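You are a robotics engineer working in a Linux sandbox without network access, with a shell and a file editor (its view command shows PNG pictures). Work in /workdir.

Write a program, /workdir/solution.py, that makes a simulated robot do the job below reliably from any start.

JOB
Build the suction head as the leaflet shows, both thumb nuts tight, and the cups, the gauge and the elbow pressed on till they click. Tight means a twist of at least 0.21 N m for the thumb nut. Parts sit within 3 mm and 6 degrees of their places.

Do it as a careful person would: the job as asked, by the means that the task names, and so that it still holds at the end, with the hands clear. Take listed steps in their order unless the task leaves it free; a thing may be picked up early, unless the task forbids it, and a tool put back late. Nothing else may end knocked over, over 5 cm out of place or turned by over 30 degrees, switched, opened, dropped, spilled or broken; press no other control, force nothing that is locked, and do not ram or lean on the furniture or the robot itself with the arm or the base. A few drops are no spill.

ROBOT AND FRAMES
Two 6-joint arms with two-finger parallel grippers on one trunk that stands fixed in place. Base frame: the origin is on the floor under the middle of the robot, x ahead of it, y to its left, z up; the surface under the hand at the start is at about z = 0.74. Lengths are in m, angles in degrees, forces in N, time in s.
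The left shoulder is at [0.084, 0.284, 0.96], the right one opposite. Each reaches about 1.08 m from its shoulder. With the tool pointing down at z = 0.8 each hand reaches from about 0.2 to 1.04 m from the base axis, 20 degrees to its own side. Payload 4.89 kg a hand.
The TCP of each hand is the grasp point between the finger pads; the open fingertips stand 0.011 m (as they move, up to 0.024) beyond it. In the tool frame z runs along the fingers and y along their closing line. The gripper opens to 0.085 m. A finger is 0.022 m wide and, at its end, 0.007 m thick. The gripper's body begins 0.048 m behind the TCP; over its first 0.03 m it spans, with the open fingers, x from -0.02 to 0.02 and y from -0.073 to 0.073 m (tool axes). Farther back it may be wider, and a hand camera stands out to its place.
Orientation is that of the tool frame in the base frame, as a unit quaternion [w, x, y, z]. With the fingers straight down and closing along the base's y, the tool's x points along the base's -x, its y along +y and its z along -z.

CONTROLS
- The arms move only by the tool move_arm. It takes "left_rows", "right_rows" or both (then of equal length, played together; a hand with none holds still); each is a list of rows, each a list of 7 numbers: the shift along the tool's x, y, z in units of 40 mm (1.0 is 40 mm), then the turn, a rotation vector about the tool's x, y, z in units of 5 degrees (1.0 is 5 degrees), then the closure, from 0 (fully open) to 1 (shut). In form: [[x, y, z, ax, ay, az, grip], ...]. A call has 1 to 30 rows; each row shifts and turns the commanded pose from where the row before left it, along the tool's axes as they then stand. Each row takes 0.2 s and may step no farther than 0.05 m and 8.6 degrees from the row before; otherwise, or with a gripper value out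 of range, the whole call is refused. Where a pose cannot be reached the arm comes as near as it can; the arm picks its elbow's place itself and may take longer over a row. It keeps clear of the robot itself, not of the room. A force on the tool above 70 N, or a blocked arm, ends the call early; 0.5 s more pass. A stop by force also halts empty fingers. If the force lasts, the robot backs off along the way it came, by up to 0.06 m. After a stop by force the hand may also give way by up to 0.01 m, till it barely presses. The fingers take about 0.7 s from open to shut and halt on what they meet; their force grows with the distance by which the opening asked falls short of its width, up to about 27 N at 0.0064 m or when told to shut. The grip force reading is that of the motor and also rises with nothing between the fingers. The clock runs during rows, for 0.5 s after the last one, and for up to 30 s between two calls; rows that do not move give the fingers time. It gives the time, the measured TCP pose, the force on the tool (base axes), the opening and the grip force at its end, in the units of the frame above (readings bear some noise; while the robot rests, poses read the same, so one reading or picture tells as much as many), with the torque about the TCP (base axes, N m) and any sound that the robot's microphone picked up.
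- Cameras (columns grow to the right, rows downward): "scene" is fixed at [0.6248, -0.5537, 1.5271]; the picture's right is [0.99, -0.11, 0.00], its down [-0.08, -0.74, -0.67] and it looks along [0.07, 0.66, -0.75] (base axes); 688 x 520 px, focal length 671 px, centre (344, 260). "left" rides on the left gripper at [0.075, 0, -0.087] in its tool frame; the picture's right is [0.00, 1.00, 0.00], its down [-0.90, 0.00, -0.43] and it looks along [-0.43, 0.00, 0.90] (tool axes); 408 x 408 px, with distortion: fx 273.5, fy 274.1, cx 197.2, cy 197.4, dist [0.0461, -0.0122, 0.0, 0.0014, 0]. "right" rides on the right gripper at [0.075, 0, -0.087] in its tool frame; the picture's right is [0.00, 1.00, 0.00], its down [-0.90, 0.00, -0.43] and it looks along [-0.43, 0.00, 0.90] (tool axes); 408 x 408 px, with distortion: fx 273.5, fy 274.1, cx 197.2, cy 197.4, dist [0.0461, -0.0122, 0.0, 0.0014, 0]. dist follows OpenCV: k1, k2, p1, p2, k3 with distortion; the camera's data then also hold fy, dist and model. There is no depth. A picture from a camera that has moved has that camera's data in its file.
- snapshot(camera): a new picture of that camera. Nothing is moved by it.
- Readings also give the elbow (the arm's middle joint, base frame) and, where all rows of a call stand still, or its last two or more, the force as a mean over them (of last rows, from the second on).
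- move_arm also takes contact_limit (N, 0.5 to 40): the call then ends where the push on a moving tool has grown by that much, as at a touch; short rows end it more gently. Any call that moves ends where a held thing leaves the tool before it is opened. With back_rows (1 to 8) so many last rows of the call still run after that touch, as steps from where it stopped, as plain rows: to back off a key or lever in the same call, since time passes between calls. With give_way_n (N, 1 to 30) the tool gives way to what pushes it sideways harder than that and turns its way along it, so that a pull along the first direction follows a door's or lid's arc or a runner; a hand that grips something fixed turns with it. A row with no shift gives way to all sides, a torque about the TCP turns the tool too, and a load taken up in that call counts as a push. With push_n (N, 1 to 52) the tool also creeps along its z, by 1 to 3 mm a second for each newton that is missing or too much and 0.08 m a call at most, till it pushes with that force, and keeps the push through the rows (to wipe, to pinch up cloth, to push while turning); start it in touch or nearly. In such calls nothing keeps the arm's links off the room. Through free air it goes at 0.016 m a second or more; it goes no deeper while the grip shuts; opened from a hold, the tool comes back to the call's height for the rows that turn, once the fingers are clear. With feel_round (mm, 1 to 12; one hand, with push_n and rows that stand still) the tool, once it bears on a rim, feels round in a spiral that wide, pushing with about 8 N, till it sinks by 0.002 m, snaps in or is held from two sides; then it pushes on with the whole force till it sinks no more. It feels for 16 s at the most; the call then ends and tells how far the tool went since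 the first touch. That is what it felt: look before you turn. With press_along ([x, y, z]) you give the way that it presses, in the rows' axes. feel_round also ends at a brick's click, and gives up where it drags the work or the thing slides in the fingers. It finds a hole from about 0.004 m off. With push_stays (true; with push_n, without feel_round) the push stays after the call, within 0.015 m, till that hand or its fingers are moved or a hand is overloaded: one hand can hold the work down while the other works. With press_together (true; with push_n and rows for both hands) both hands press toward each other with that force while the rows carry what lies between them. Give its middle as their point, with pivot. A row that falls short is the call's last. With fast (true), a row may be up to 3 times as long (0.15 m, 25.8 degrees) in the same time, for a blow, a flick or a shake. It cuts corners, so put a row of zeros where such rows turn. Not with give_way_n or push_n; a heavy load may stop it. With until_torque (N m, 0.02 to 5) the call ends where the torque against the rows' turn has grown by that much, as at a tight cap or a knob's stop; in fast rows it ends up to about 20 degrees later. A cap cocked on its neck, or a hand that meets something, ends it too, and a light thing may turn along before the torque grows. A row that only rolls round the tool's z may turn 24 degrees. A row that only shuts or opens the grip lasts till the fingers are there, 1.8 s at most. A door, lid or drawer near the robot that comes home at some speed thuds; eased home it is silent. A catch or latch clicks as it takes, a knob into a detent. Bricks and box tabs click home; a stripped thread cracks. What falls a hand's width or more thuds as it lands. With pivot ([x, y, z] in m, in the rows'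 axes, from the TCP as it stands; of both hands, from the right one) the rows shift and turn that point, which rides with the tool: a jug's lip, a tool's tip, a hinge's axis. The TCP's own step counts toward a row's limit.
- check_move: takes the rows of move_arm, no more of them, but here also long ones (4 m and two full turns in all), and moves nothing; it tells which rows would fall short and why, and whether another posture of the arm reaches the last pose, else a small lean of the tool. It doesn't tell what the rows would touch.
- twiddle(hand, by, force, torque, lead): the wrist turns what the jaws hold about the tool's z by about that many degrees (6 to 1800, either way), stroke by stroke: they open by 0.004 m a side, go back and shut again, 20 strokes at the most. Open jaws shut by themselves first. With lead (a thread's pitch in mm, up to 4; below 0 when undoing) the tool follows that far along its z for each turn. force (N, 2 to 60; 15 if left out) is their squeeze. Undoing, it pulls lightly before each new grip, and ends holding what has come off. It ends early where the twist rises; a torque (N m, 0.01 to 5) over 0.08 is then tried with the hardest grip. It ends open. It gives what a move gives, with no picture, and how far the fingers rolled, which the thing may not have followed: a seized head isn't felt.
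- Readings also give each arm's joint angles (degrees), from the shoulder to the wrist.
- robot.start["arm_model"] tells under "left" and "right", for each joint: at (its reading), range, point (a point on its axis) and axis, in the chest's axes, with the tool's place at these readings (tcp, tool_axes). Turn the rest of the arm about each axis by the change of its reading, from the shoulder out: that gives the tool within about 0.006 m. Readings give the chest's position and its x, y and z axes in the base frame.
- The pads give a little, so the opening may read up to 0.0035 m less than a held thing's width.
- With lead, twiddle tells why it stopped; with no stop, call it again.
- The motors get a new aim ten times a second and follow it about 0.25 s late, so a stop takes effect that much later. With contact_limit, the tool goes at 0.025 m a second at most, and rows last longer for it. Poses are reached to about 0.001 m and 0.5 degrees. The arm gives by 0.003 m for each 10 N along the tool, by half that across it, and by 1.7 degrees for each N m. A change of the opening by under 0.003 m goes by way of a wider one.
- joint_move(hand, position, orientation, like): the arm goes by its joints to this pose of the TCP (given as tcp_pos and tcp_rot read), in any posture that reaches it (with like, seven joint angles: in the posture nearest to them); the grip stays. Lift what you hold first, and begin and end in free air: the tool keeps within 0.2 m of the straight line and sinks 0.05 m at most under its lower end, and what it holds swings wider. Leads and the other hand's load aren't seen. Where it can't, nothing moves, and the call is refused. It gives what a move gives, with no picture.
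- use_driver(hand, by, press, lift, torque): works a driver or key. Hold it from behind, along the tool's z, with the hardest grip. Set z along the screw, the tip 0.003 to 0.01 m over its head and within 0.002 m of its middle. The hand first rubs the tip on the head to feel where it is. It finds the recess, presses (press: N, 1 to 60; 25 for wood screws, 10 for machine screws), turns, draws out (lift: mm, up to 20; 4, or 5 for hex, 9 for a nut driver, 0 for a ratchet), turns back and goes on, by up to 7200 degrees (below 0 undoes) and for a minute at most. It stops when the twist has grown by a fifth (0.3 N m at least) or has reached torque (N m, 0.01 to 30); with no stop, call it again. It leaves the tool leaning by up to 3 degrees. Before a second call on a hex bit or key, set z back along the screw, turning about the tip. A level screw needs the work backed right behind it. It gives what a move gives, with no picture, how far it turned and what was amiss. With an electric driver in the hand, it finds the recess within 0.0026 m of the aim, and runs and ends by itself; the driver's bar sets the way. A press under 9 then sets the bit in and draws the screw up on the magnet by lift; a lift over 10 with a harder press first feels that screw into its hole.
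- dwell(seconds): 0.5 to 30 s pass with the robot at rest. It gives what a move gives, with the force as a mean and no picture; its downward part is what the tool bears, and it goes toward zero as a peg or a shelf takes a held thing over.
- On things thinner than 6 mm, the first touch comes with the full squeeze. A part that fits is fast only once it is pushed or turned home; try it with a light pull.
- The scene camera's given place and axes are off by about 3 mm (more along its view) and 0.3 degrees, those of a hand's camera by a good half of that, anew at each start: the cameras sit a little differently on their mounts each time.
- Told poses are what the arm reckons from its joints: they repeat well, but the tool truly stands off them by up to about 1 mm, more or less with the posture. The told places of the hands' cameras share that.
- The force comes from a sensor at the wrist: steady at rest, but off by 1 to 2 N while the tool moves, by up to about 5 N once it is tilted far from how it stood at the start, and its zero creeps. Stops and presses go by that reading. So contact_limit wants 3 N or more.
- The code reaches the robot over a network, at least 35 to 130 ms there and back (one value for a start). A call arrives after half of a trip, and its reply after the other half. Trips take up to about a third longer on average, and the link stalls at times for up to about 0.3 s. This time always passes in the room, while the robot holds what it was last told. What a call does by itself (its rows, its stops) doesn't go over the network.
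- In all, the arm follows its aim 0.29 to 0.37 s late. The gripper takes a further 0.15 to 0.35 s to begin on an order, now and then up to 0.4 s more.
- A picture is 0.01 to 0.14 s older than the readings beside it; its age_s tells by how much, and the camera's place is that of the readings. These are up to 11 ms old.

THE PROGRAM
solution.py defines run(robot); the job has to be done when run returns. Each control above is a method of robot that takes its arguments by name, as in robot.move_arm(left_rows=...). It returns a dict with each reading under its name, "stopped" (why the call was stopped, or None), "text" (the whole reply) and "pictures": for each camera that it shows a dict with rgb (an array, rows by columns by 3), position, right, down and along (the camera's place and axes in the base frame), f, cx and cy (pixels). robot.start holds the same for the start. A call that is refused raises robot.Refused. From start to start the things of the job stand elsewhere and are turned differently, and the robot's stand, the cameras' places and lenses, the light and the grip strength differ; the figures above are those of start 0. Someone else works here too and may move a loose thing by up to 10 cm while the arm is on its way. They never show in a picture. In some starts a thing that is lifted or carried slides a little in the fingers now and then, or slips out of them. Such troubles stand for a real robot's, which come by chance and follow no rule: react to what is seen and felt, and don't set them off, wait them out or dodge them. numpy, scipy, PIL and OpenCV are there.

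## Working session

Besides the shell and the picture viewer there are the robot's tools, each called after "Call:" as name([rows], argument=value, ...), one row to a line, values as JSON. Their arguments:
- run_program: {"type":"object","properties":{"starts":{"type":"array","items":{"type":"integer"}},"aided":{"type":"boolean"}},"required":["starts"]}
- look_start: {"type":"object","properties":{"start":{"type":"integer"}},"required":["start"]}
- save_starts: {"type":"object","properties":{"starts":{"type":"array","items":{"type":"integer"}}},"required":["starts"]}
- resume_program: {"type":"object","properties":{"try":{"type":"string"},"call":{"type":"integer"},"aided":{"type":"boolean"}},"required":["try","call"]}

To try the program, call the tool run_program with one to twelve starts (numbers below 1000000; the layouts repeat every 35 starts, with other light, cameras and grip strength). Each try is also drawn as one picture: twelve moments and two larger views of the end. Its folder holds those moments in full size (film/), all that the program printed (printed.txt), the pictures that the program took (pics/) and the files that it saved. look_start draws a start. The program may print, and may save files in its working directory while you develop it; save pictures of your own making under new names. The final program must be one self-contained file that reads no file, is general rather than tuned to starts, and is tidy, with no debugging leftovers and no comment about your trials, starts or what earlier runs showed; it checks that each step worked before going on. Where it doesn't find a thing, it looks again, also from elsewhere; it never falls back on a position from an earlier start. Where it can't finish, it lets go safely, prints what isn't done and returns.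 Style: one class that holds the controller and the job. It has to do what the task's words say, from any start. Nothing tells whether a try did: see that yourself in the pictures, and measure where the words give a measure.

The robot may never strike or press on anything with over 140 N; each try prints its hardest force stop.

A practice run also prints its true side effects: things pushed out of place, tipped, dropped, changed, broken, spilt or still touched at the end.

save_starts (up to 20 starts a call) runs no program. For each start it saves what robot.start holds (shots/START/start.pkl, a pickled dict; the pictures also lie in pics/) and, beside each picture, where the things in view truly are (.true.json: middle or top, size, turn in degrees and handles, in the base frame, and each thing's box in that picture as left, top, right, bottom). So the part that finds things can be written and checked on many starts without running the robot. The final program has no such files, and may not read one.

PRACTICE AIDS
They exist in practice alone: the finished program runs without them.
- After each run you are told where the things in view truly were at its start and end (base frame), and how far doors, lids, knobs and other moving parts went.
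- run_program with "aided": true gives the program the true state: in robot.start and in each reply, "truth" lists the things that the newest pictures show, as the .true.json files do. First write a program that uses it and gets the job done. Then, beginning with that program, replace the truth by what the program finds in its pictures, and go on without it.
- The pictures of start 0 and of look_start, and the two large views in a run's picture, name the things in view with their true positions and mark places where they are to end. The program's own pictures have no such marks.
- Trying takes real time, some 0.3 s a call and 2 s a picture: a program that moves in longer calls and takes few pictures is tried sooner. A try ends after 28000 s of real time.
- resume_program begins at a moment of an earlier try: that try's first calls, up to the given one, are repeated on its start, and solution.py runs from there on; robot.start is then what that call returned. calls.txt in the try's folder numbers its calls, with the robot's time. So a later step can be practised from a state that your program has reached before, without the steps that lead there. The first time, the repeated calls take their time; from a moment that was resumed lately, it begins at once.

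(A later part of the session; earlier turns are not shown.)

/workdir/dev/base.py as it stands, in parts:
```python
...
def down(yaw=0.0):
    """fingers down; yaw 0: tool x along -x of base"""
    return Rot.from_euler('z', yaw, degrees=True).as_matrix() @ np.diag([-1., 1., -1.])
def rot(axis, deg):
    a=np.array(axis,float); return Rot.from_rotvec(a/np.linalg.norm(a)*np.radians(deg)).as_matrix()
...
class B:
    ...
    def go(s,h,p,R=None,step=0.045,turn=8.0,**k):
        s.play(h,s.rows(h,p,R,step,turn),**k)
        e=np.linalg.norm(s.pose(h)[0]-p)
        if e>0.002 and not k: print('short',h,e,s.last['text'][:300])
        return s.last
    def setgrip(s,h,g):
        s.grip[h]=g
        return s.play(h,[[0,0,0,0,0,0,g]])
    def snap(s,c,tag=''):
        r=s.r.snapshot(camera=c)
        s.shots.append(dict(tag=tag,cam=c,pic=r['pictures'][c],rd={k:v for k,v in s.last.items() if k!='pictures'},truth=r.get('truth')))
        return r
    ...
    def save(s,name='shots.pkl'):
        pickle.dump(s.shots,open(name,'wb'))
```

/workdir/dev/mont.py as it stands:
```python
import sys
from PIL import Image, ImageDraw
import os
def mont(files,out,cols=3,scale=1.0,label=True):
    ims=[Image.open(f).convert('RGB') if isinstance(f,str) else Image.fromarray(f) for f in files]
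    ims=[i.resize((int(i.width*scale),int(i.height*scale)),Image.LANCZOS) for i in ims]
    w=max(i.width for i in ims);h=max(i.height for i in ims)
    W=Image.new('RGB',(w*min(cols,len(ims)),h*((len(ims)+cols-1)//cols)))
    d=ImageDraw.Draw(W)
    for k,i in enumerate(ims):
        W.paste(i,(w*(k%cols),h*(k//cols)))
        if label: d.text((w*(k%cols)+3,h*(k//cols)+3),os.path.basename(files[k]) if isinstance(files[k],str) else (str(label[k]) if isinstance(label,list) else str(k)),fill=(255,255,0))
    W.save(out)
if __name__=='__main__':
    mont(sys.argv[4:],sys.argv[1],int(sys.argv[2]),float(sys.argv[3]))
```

View /workdir/v/a.png

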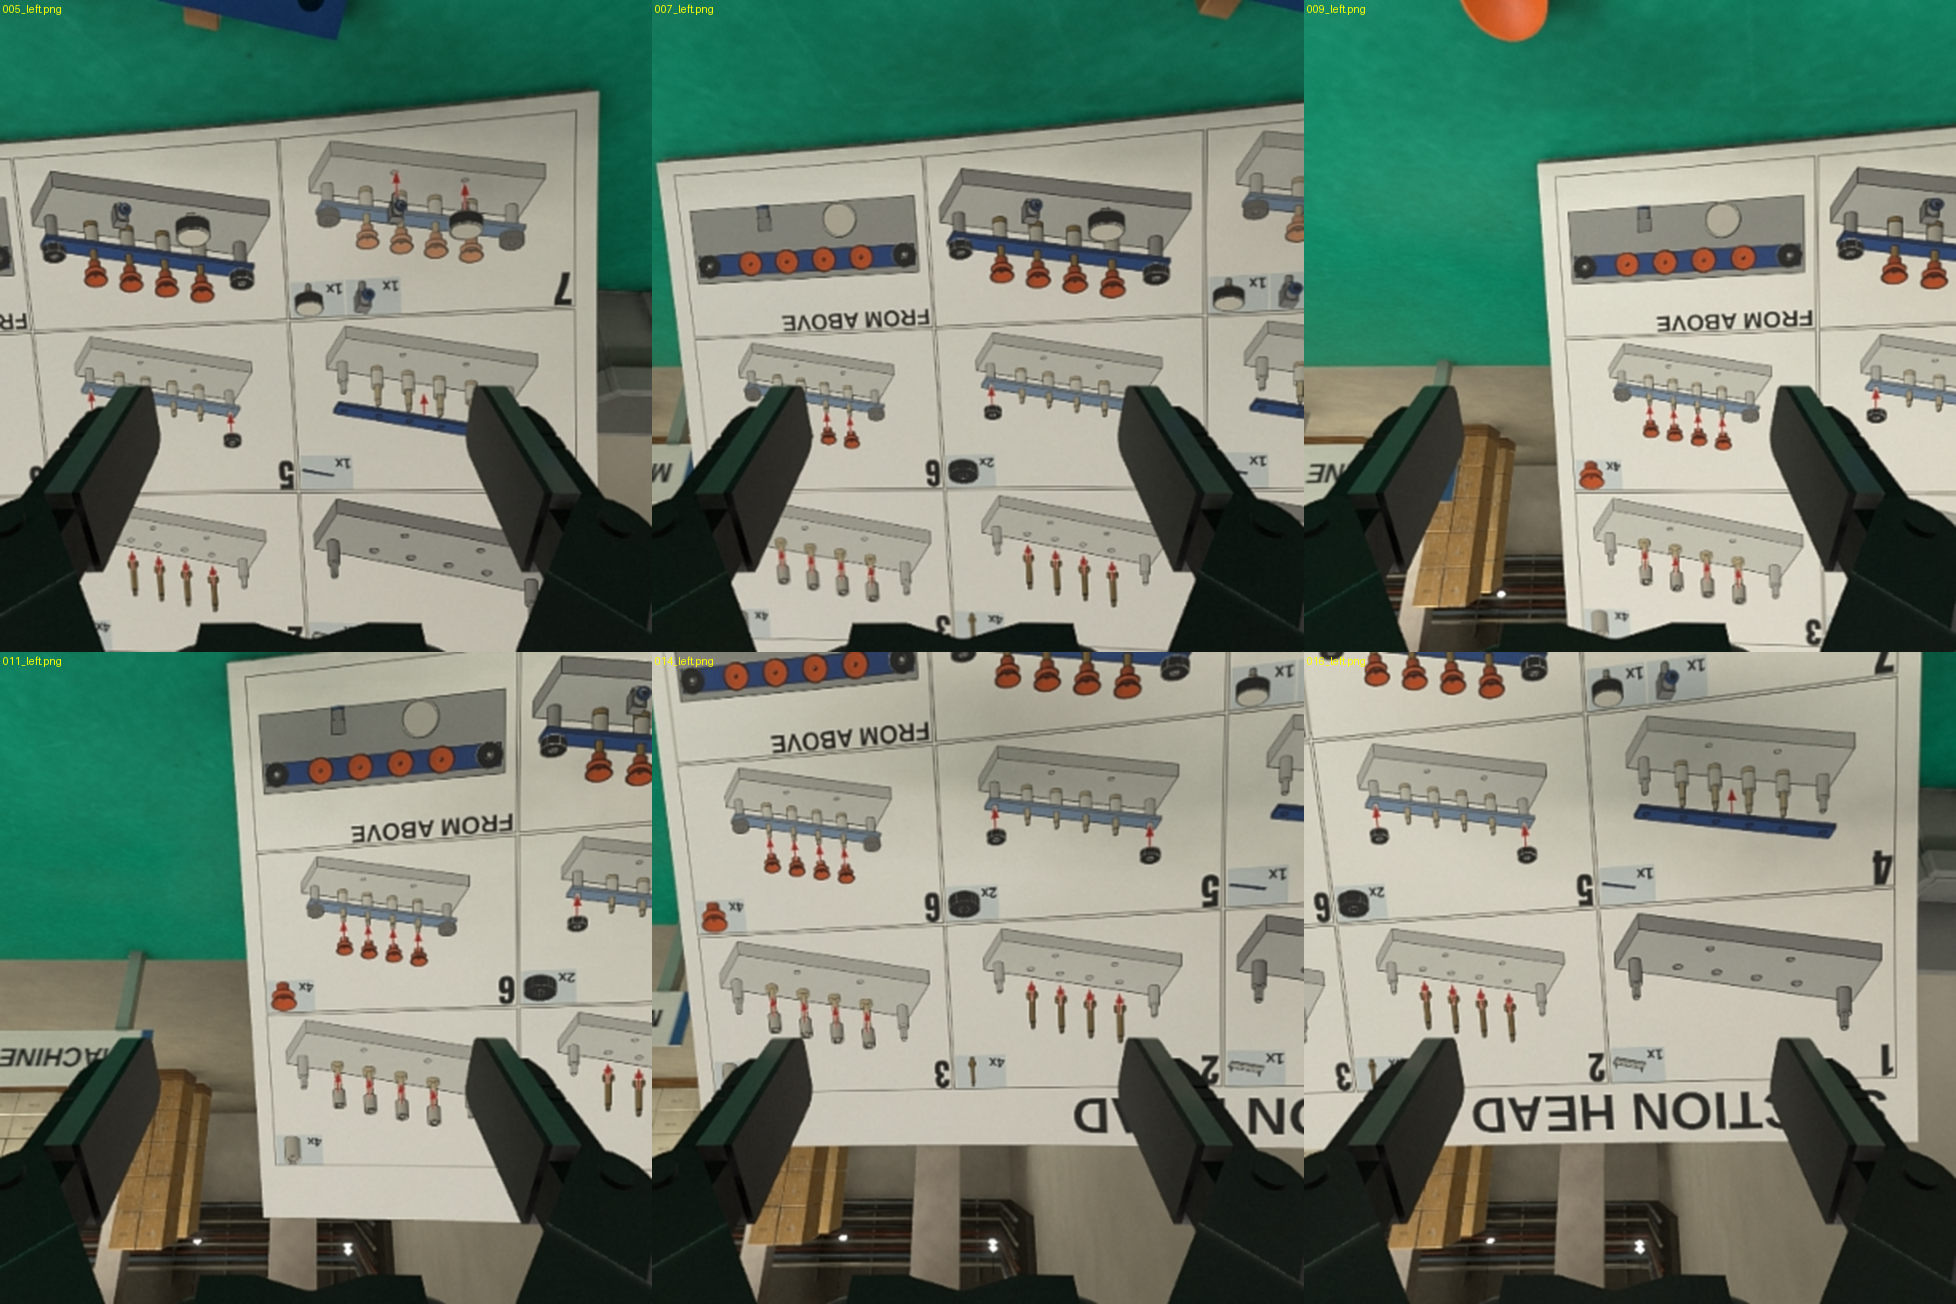

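View /workdir/v/b.png

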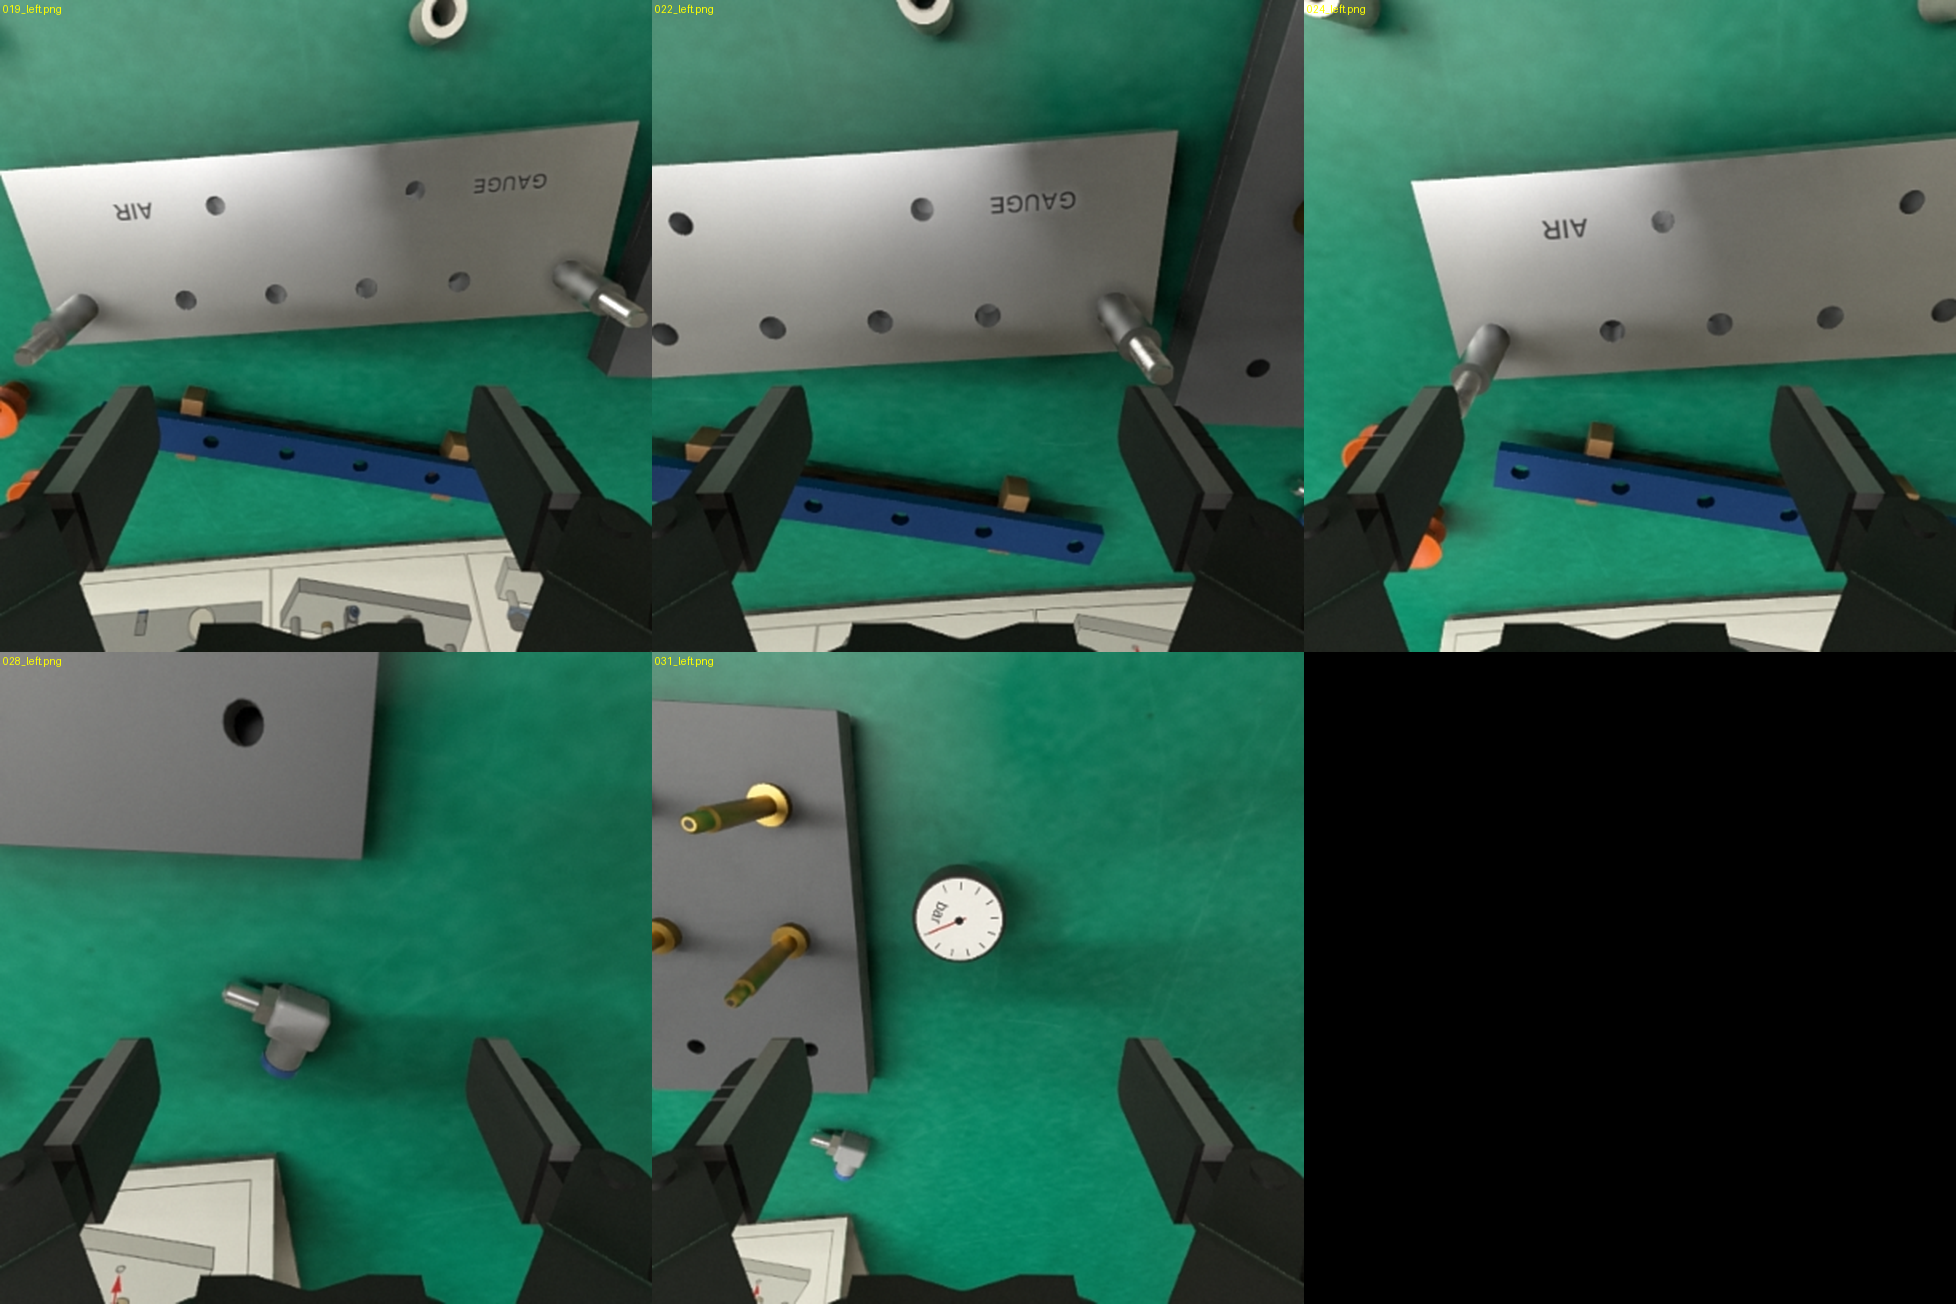

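```bash
cd /workdir && cat > dev/cam.py <<'EOF'
import numpy as np, cv2, pickle
class Cam:
    def __init__(s,pic):
        s.rgb=pic.get('rgb'); s.p=np.array(pic['position'],float)
        R=np.array([pic['right'],pic['down'],pic['along']],float).T
        u,_,vt=np.linalg.svd(R); s.R=u@vt
        s.K=np.array([[pic['f'],0,pic['cx']],[0,pic.get('fy',pic['f']),pic['cy']],[0,0,1.]])
        s.d=np.array(pic.get('dist',np.zeros(5)),float)
    def ray(s,uv):
        n=cv2.undistortPoints(np.array(uv,float).reshape(-1,1,2),s.K,s.d).reshape(-1,2)
        return np.c_[n,np.ones(len(n))]@s.R.T
    def hit(s,uv,z):
        d=s.ray(uv); return s.p+d*((z-s.p[2])/d[:,2])[:,None]
    def proj(s,P):
        c=(np.array(P,float).reshape(-1,3)-s.p)@s.R
        x=c[:,0]/c[:,2];y=c[:,1]/c[:,2];r2=x*x+y*y;k1,k2,p1,p2,k3=s.d
        g=1+k1*r2+k2*r2**2+k3*r2**3
        return np.c_[(x*g+2*p1*x*y+p2*(r2+2*x*x))*s.K[0,0]+s.K[0,2],(y*g+p1*(r2+2*y*y)+2*p2*x*y)*s.K[1,1]+s.K[1,2]]
    def rect(s,o,ex,ey,w,h,res):
        """picture of the plane through o; w,h in m; res m/px"""
        nx,ny=int(w/res),int(h/res)
        X,Y=np.meshgrid((np.arange(nx)-nx/2)*res,(np.arange(ny)-ny/2)*res)
        uv=s.proj(np.array(o)+X.reshape(-1,1)*ex+Y.reshape(-1,1)*ey).astype(np.float32).reshape(ny,nx,2)
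        return cv2.remap(s.rgb,uv[...,0],uv[...,1],cv2.INTER_CUBIC)
EOF
python3 -c "
import sys; sys.path.insert(0,'dev')
from cam import *
S=pickle.load(open('runs/003_start0/shots.pkl','rb'))
for s in S: print(s['tag'],[t['name'][-6:] for t in s['truth']])
c=Cam(S[-3]['pic']); print(c.hit(np.array([[300,1015-652],[225,992-652],[277,1072-652]])/1.6,0.748))
c=Cam(S[-2]['pic']); print(c.hit(np.array([[959-652,920-652]])/1.6,0.775),c.hit(np.array([[959-652,920-652]])/1.6,0.785))
"
```

```text
 ['nifold', 's stem', 'sleeve', 's stem', 'sleeve', 's stem', 'sleeve', 's stem', 'sleeve', 'mp bar', 'on cup', 'on cup', 'on cup', 'on cup', 'mb nut', 'mb nut']
leaf ['nifold', 's stem', 'sleeve', 's stem', 'sleeve', 's stem', 'sleeve', 's stem', 'sleeve', 'mp bar', 'on cup', 'on cup', 'on cup', 'on cup', 'mb nut', 'mb nut']
leaf ['nifold', 's stem', 'sleeve', 's stem', 'sleeve', 's stem', 'sleeve', 's stem', 'sleeve', 'mp bar', 'on cup', 'on cup', 'on cup', 'on cup', 'mb nut', 'mb nut']
leaf ['nifold', 's stem', 'sleeve', 's stem', 'sleeve', 's stem', 'sleeve', 's stem', 'sleeve', 'mp bar', 'on cup', 'on cup', 'on cup', 'on cup', 'mb nut', 'mb nut']
leaf ['nifold', 's stem', 'sleeve', 's stem', 'sleeve', 's stem', 'sleeve', 's stem', 'sleeve', 'mp bar', 'on cup', 'on cup', 'on cup', 'on cup', 'mb nut', 'mb nut']
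leaf ['nifold', 's stem', 'sleeve', 's stem', 'sleeve', 's stem', 'sleeve', 's stem', 'sleeve', 'mp bar', 'on cup', 'on cup', 'on cup', 'on cup', 'mb nut', 'mb nut']
leaf ['nifold', 's stem', 'sleeve', 's stem', 'sleeve', 's stem', 'sleeve', 's stem', 'sleeve', 'mp bar', 'on cup', 'on cup', 'on cup', 'on cup', 'mb nut', 'mb nut']
man ['nifold', 's stem', 'sleeve', 's stem', 'sleeve', 's stem', 'sleeve', 's stem', 'sleeve', 'mp bar', 'on cup', 'on cup', 'on cup', 'on cup', 'mb nut', 'mb nut']
man ['nifold', 's stem', 'sleeve', 's stem', 'sleeve', 's stem', 'sleeve', 's stem', 'sleeve', 'mp bar', 'on cup', 'on cup', 'on cup', 'on cup', 'mb nut', 'mb nut']
man ['nifold', 's stem', 'sleeve', 's stem', 'sleeve', 's stem', 'sleeve', 's stem', 'sleeve', 'mp bar', 'on cup', 'on cup', 'on cup', 'on cup', 'mb nut', 'mb nut']
elbow ['nifold', 's stem', 'sleeve', 's stem', 'sleeve', 's stem', 'sleeve', 's stem', 'sleeve', 'mp bar', 'on cup', 'on cup', 'on cup', 'on cup', 'mb nut', 'mb nut']
gauge ['nifold', 's stem', 'sleeve', 's stem', 'sleeve', 's stem', 'sleeve', 's stem', 'sleeve', 'mp bar', 'on cup', 'on cup', 'on cup', 'on cup', 'mb nut', 'mb nut']
 ['nifold', 's stem', 'sleeve', 's stem', 'sleeve', 's stem', 'sleeve', 's stem', 'sleeve', 'mp bar', 'on cup', 'on cup', 'on cup', 'on cup', 'mb nut', 'mb nut']
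[[0.92389001 0.38462685 0.748     ]
 [0.91502663 0.35952435 0.748     ]
 [0.9483078  0.37590148 0.748     ]]
[[0.75814734 0.45555097 0.775     ]] [[0.75462663 0.4557732  0.785     ]]
```

```bash
cd /workdir && cat > dev/e2.py <<'EOF'
def run(robot):
    b=B(robot)
    def show(h,tag,p,yaw=0,g=1.0):
        o='left' if h=='right' else 'right'; sg=1 if h=='right' else -1
        p=np.array(p); up=np.array([p[0],p[1],0.90])
        b.grip[h]=0.45
        b.go(h,up,down(yaw)); b.go(h,p+[0,0,0.04],down(yaw)); b.snap(h,tag+'_pre'); b.go(h,p,down(yaw),step=0.01)
        r=b.setgrip(h,g); print(tag,'gap',r[h+'_finger_gap'],r[h+'_finger_force'],r[h+'_wrist_force'])
        b.go(h,up,down(yaw),step=0.02); b.snap(h,tag+'_inhand')
        P=np.array([0.68,0.0,1.08])
        b.go(h,[0.62,-0.12*sg,1.08],down(0))
        R=rot([0,0,1],45*sg)@rot([0,1,0],-90)@down(0)
        b.go(h,P,R)
        b.grip[o]=1.0
        b.go(o,P+[0,0.22*sg,0.10],down(90*sg))
        b.go(o,P+[0,0.085*sg,0.015],down(90*sg)); b.snap(o,tag+'_side')
        b.go(h,P,R@rot([0,0,1],90*sg)) if False else None
        R=rot([0,0,1],45*sg)@rot([0,1,0],-150)@down(0)
        b.go(h,P-[0,0,0.02],R); b.snap(o,tag+'_under')
        b.go(o,P+[0,0.35*sg,0.10],down(90*sg))
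        b.go(h,[0.62,-0.12*sg,1.08],down(0))
        b.go(h,up,down(yaw)); b.go(h,p+[0,0,0.02],down(yaw)); b.go(h,p,down(yaw),contact_limit=6); b.setgrip(h,0.45); b.go(h,up,down(yaw))
    show('right','cup',[0.884,-0.044,0.7765],g=0.72)
    show('right','sleeve',[0.704,-0.017,0.776])
    show('right','nut',[0.96,-0.184,0.769])
    b.go('right',[0.6,-0.4,1.1],down(0))
    show('left','stem',[0.71,0.318,0.826])
    show('left','gauge',[0.757,0.4556,0.786],yaw=90)
    show('left','elbow',[0.932,0.382,0.767],yaw=70)
    b.save()
EOF
cat dev/base.py dev/e2.py > solution.py
```

```text
(no output)
```

Call:
run_program(starts=[0], aided=true)

```text
start 0: the program ran to its end; ended at 213 s after 127 calls; force stops 0; side effects: none; picture: runs/004_start0/film.png
truly, at the start (base frame, m): vacuum manifold middle [0.792, 0.132, 0.774], turned -86.0 degrees; brass stem middle [0.712, 0.378, 0.783], turned -92.0 degrees; nylon sleeve middle [0.704, 0.178, 0.752], turned 164.0 degrees; brass stem middle [0.71, 0.318, 0.783], turned -92.0 degrees; nylon sleeve middle [0.704, -0.017, 0.752], turned -142.0 degrees; brass stem middle [0.772, 0.376, 0.783], turned -92.0 degrees; nylon sleeve middle [0.641, -0.019, 0.752], turned 151.0 degrees; brass stem middle [0.77, 0.316, 0.783], turned -92.0 degrees; nylon sleeve middle [0.641, -0.185, 0.748], turned -91.0 degrees; clamp bar middle [0.92, 0.135, 0.757], turned -102.0 degrees; suction cup middle [0.653, 0.043, 0.752], turned -137.0 degrees; suction cup middle [0.944, -0.038, 0.752], turned 107.0 degrees; suction cup middle [0.803, -0.208, 0.76], turned 47.0 degrees; suction cup middle [0.884, -0.044, 0.752], turned -39.0 degrees; thumb nut middle [0.96, -0.184, 0.747], turned -1.0 degrees; thumb nut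 middle [0.864, -0.168, 0.752], turned -114.0 degrees
truly, at the end (base frame, m): brass stem middle [0.772, 0.376, 0.783], turned -92.0 degrees; brass stem middle [0.77, 0.316, 0.783], turned -92.0 degrees; nylon sleeve middle [0.641, -0.185, 0.748], turned -91.0 degrees; clamp bar middle [0.92, 0.135, 0.757], turned -102.0 degrees; suction cup middle [0.653, 0.043, 0.752], turned -137.0 degrees; suction cup middle [0.944, -0.038, 0.752], turned 107.0 degrees; suction cup middle [0.803, -0.208, 0.76], turned 47.0 degrees; thumb nut middle [0.96, -0.184, 0.747], turned -1.0 degrees; thumb nut middle [0.864, -0.168, 0.752], turned -114.0 degrees; vacuum gauge middle [0.756, 0.456, 0.76], turned -21.0 degrees; air elbow middle [0.93, 0.374, 0.747], turned 139.0 degrees; stem holder middle [0.771, 0.346, 0.749], turned -92.0 degrees; leaflet middle [1.11, 0.174, 0.873], turned -84.0 degrees; bar rest middle [0.92, 0.135, 0.747], turned -102.0 degrees; small parts crate middle [1.27, 0.58, 0.785], turned -96.0 degrees
2, 89.7, 84.1]
left_elbow: [0.1812, 0.426, 1.3681]
short right 0.09234608816836808 t: 104.5
left_tcp_pos: [0.68, 0.3499, 1.1799]
left_tcp_rot: [0.001, 0.708, -0.706, 0.003]
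left_wrist_force: [0.5, 0.2, 0.3]
left_moment: [-0.03, 0.07, -0.01]
left_finger_gap: 0.0
left_finger_force: 22.1
left_joint angles: [-6.1, 16.5, 0.0, 65.6, 82.2, 89.7, 84.1]
left_elbow: [0.1812, 0.426, 1.3681]

short right 0.0039420806688854155 t: 107.9
left_tcp_pos: [0.6801, 0.3498, 1.1799]
left_tcp_rot: [0.001, 0.708, -0.707, 0.002]
left_wrist_force: [0.4, 0.1, 0.4]
left_moment: [-0.02, 0.04, -0.03]
left_finger_gap: 0.0
left_finger_force: 21.9
left_joint angles: [-6.1, 16.5, 0.0, 65.6, 82.2, 89.7, 84.1]
left_elbow: [0.1812, 0.426, 1.3681
stem gap 0.0079 26.8 [-0.1, -0.7, 0.4]
short left 0.009060905032059337 t: 128.8
left_tcp_pos: [0.6808, -0.0015, 1.0689]
left_tcp_rot: [0.822, 0.173, 0.423, -0.34]
left_wrist_force: [-1.5, -2.6, -3.6]
left_moment: [-0.61, -0.19, 0.14]
left_finger_gap: 0.0079
left_finger_force: 26.2
left_joint angles: [16.6, 61.1, 0.0, 82.5, 272.6, 67.4, 17.5]
left_elbow: [0.415, 0.3071,
gauge gap 0.0401 26.7 [0.4, -0.1, 0.7]
short left 0.009407975340103592 t: 163.9
left_tcp_pos: [0.6809, -0.0011, 1.0693]
left_tcp_rot: [0.821, 0.174, 0.422, -0.342]
left_wrist_force: [-1.5, -3.1, -3.8]
left_moment: [-0.67, -0.19, 0.2]
left_finger_gap: 0.0401
left_finger_force: 27.0
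left_joint angles: [16.4, 61.1, 0.0, 82.4, 272.7, 67.1, 17.8]
left_elbow: [0.415, 0.308, 
elbow gap 0.0283 26.6 [0.2, -0.3, 0.2]
short left 0.002837252191822345 t: 190.5
left_tcp_pos: [0.6185, 0.1202, 1.0776]
left_tcp_rot: [0.001, 0.001, 1.0, 0.001]
left_wrist_force: [0.3, -0.1, -0.1]
left_moment: [0.01, 0.07, -0.01]
left_finger_gap: 0.0283
left_finger_force: 26.4
left_joint angles: [16.1, 17.8, 0.0, 78.9, 96.7, 90.1, 16.0]
left_elbow: [0.183, 0.3769, 1.365
short left 0.00912688336728362 t: 198.7
left_tcp_pos: [0.6815, -0.0019, 1.0688]
left_tcp_rot: [0.823, 0.174, 0.422, -0.338]
left_wrist_force: [-1.4, -2.7, -3.5]
left_moment: [-0.62, -0.19, 0.12]
left_finger_gap: 0.0283
left_finger_force: 26.6
left_joint angles: [16.6, 61.2, 0.0, 82.2, 272.6, 67.5, 17.3]
left_elbow: [0.4151, 0.307
short left 0.002767670500619688 t: 207.7
left_tcp_pos: [0.9299, 0.3835, 0.901]
left_tcp_rot: [0.002, -0.574, 0.819, 0.002]
left_wrist_force: [-0.5, 0.0, 0.1]
left_moment: [0.0, -0.09, -0.01]
left_finger_gap: 0.0283
left_finger_force: 26.4
left_joint angles: [-6.4, 60.2, 0.0, 33.9, 94.3, 90.2, 63.7]
left_elbow: [0.4271, 0.4541, 1.1
```

```bash
cd /workdir && grep -E "gap [0-9]|STOP|^short" runs/004_start0/printed.txt | cut -c1-200; python3 -c "
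import sys; sys.path.insert(0,'dev')
from cam import *
from mont import mont
S=pickle.load(open('runs/004_start0/shots.pkl','rb'))
seen={}
for s in S:
    for t in s['truth']: seen.setdefault(t['name'],t)
for t in seen.values(): print(t)
mont([s['pic']['rgb'] for s in S],'v/a.png',6,0.8,[s['tag'] for s in S])
"
```

```text
cup gap 0.0271 10.2 [0.5, -0.3, 0.1]
short right 0.008586617494683186 t: 22.0
sleeve gap 0.0161 26.8 [0.0, 0.5, 0.4]
short right 0.009389888178247787 t: 55.4
short right 0.033484474014085955 t: 71.4
short right 0.04376368357439756 t: 72.6
short right 0.01851593907961466 t: 74.9
nut gap 0.0 21.9 [-0.3, 0.3, -0.5]
short right 0.09478465065610572 t: 77.6
short right 0.0026795522013948955 t: 80.5
short right 0.009473119866231899 t: 88.7
short right 0.03293599854262802 t: 97.6
short right 0.03159968354271922 t: 98.9
short right 0.09234608816836808 t: 104.5
short right 0.0039420806688854155 t: 107.9
stem gap 0.0079 26.8 [-0.1, -0.7, 0.4]
short left 0.009060905032059337 t: 128.8
gauge gap 0.0401 26.7 [0.4, -0.1, 0.7]
short left 0.009407975340103592 t: 163.9
elbow gap 0.0283 26.6 [0.2, -0.3, 0.2]
short left 0.002837252191822345 t: 190.5
short left 0.00912688336728362 t: 198.7
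short left 0.002767670500619688 t: 207.7
{'name': 'vacuum manifold', 'centre': [0.792, 0.132, 0.774], 'size': [0.264, 0.084, 0.069], 'yaw': -86.0, 'tilt': 0, 'foot_top_z': [0.74, 0.809]}
{'name': 'brass stem', 'centre': [0.712, 0.378, 0.783], 'size': [0.016, 0.016, 0.074], 'yaw': -92.0, 'tilt': 0, 'foot_top_z': [0.746, 0.82]}
{'name': 'nylon sleeve', 'centre': [0.704, 0.178, 0.752], 'size': [0.016, 0.016, 0.024], 'yaw': 164.0, 'tilt': 0, 'foot_top_z': [0.74, 0.763]}
{'name': 'clamp bar', 'centre': [0.92, 0.135, 0.757], 'size': [0.256, 0.024, 0.006], 'yaw': -102.0, 'tilt': 0, 'foot_top_z': [0.754, 0.76]}
{'name': 'suction cup', 'centre': [0.653, 0.043, 0.752], 'size': [0.028, 0.028, 0.024], 'yaw': -137.0, 'tilt': 0, 'foot_top_z': [0.74, 0.764]}
{'name': 'thumb nut', 'centre': [0.96, -0.184, 0.747], 'size': [0.028, 0.028, 0.015], 'yaw': -1.0, 'tilt': 0, 'foot_top_z': [0.74, 0.755]}
```

View /workdir/v/a.png

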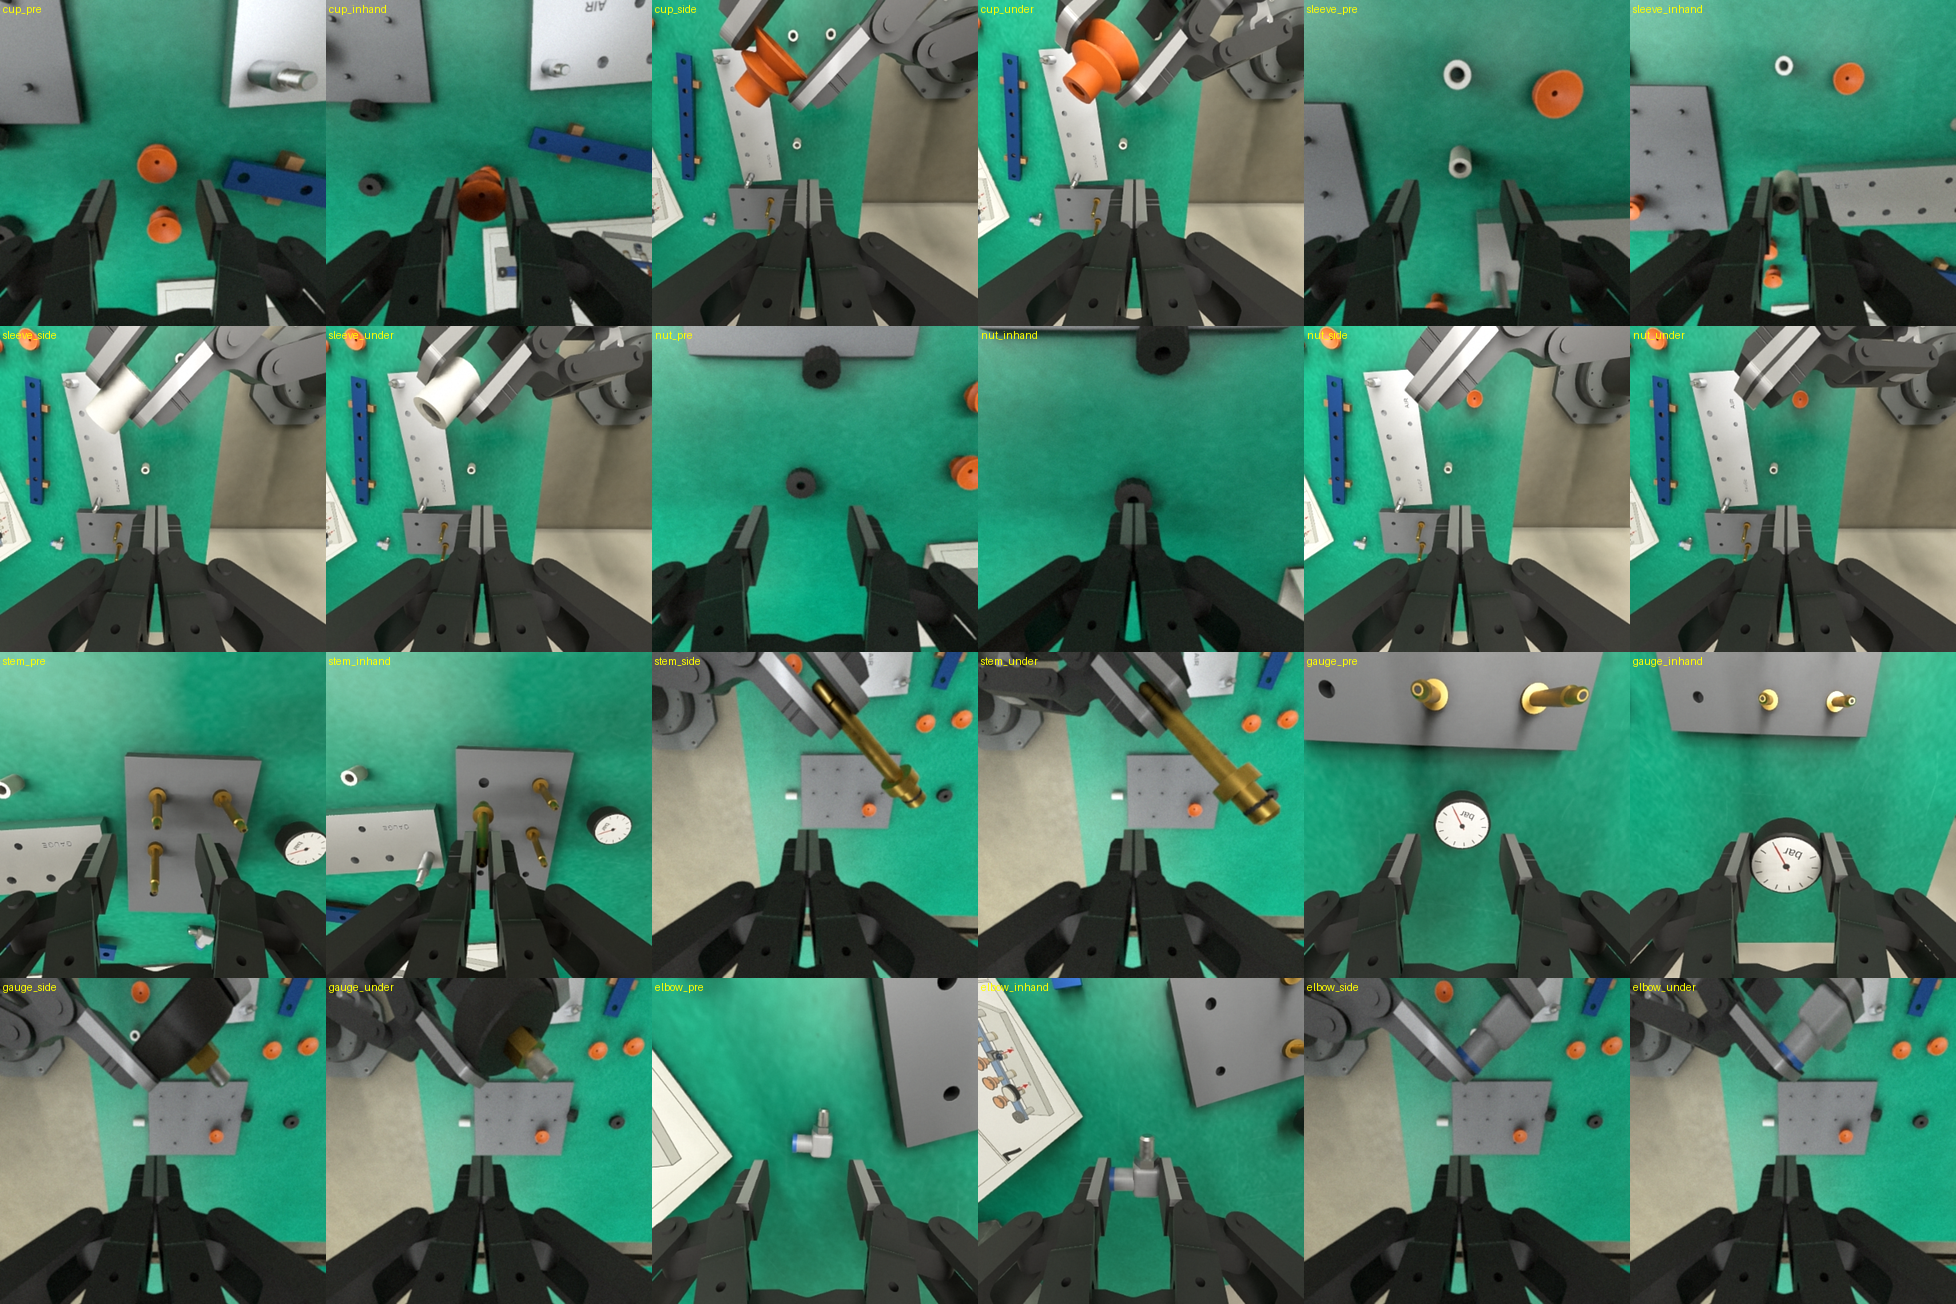

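```bash
cd /workdir && cat > dev/grid.py <<'EOF'
import sys; sys.path.insert(0,'dev')
from cam import *
from mont import mont
from scipy.spatial.transform import Rotation as Rot
def pose(rd,h):
    q=rd[h+'_tcp_rot']; return np.array(rd[h+'_tcp_pos']),Rot.from_quat([q[1],q[2],q[3],q[0]]).as_matrix()
def grid(im,res,step=0.005):
    im=im.copy(); h,w=im.shape[:2]; o=im.copy()
    for k in range(-40,41):
        x=int(round(w/2+k*step/res)); y=int(round(h/2+k*step/res))
        cv2.line(o,(x,0),(x,h),(255,255,0) if k else (255,0,0),1); cv2.line(o,(0,y),(w,y),(255,255,0) if k else (255,0,0),1)
    im=cv2.addWeighted(im,0.75,o,0.25,0)
    for k in range(-40,41,2):
        x=int(round(w/2+k*step/res)); y=int(round(h/2+k*step/res))
        cv2.putText(im,str(round(k*step*1000)),(x,h-4),0,0.4,(255,255,0),1); cv2.putText(im,str(round(k*step*1000)),(0,y),0,0.4,(255,255,0),1)
    return im
EOF
python3 -c "
import sys; sys.path.insert(0,'dev')
from grid import *
S=pickle.load(open('runs/004_start0/shots.pkl','rb'))
ims=[];tags=[]
for s in S:
    c=Cam(s['pic'])
    if s['tag'] in ('cup_side','cup_under','sleeve_under','gauge_side','gauge_under','stem_side','elbow_side'):
        h='left' if s['cam']=='right' else 'right'
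        p,R=pose(s['rd'],h)
        for off in ([0.025] if 'stem' not in s['tag'] else [0.02,0.065]):
            o=p+R[:,2]*off
            v=o-c.p; v/=np.linalg.norm(v)
            ex=np.cross(R[:,2],v); ex/=np.linalg.norm(ex)
            ey=R[:,2] if 'side' in s['tag'] else np.cross(v,ex)
            print(s['tag'],np.degrees(np.arccos(v@R[:,2])),np.linalg.norm(o-c.p))
            ims.append(grid(c.rect(o,ex,ey,0.05,0.05,0.0001),0.0001)); tags.append(s['tag'])
    if s['tag']=='elbow_pre':
        p,R=pose(s['rd'],'left')
S2=pickle.load(open('runs/003_start0/shots.pkl','rb'))
ims.append(grid(Cam(S2[-3]['pic']).rect([0.929,0.375,0.747],np.array([0,1,0]),np.array([1,0,0]),0.05,0.05,0.0001),0.0001)); tags.append('elbow')
mont(ims,'v/a.png',3,1,tags)
"
```

```text
cup_side 79.37367143921067 0.10424527381075431
cup_under 116.74496952394982 0.1018860262004545
sleeve_under 117.25282122901197 0.10046226900937366
stem_side 82.59224224339076 0.10337968443949734
stem_side 60.361541422887974 0.11794890738422564
gauge_side 79.51570697096248 0.1045851165961465
gauge_under 116.3746975420419 0.10031089883073238
elbow_side 79.02898617342457 0.10430145146575012
```

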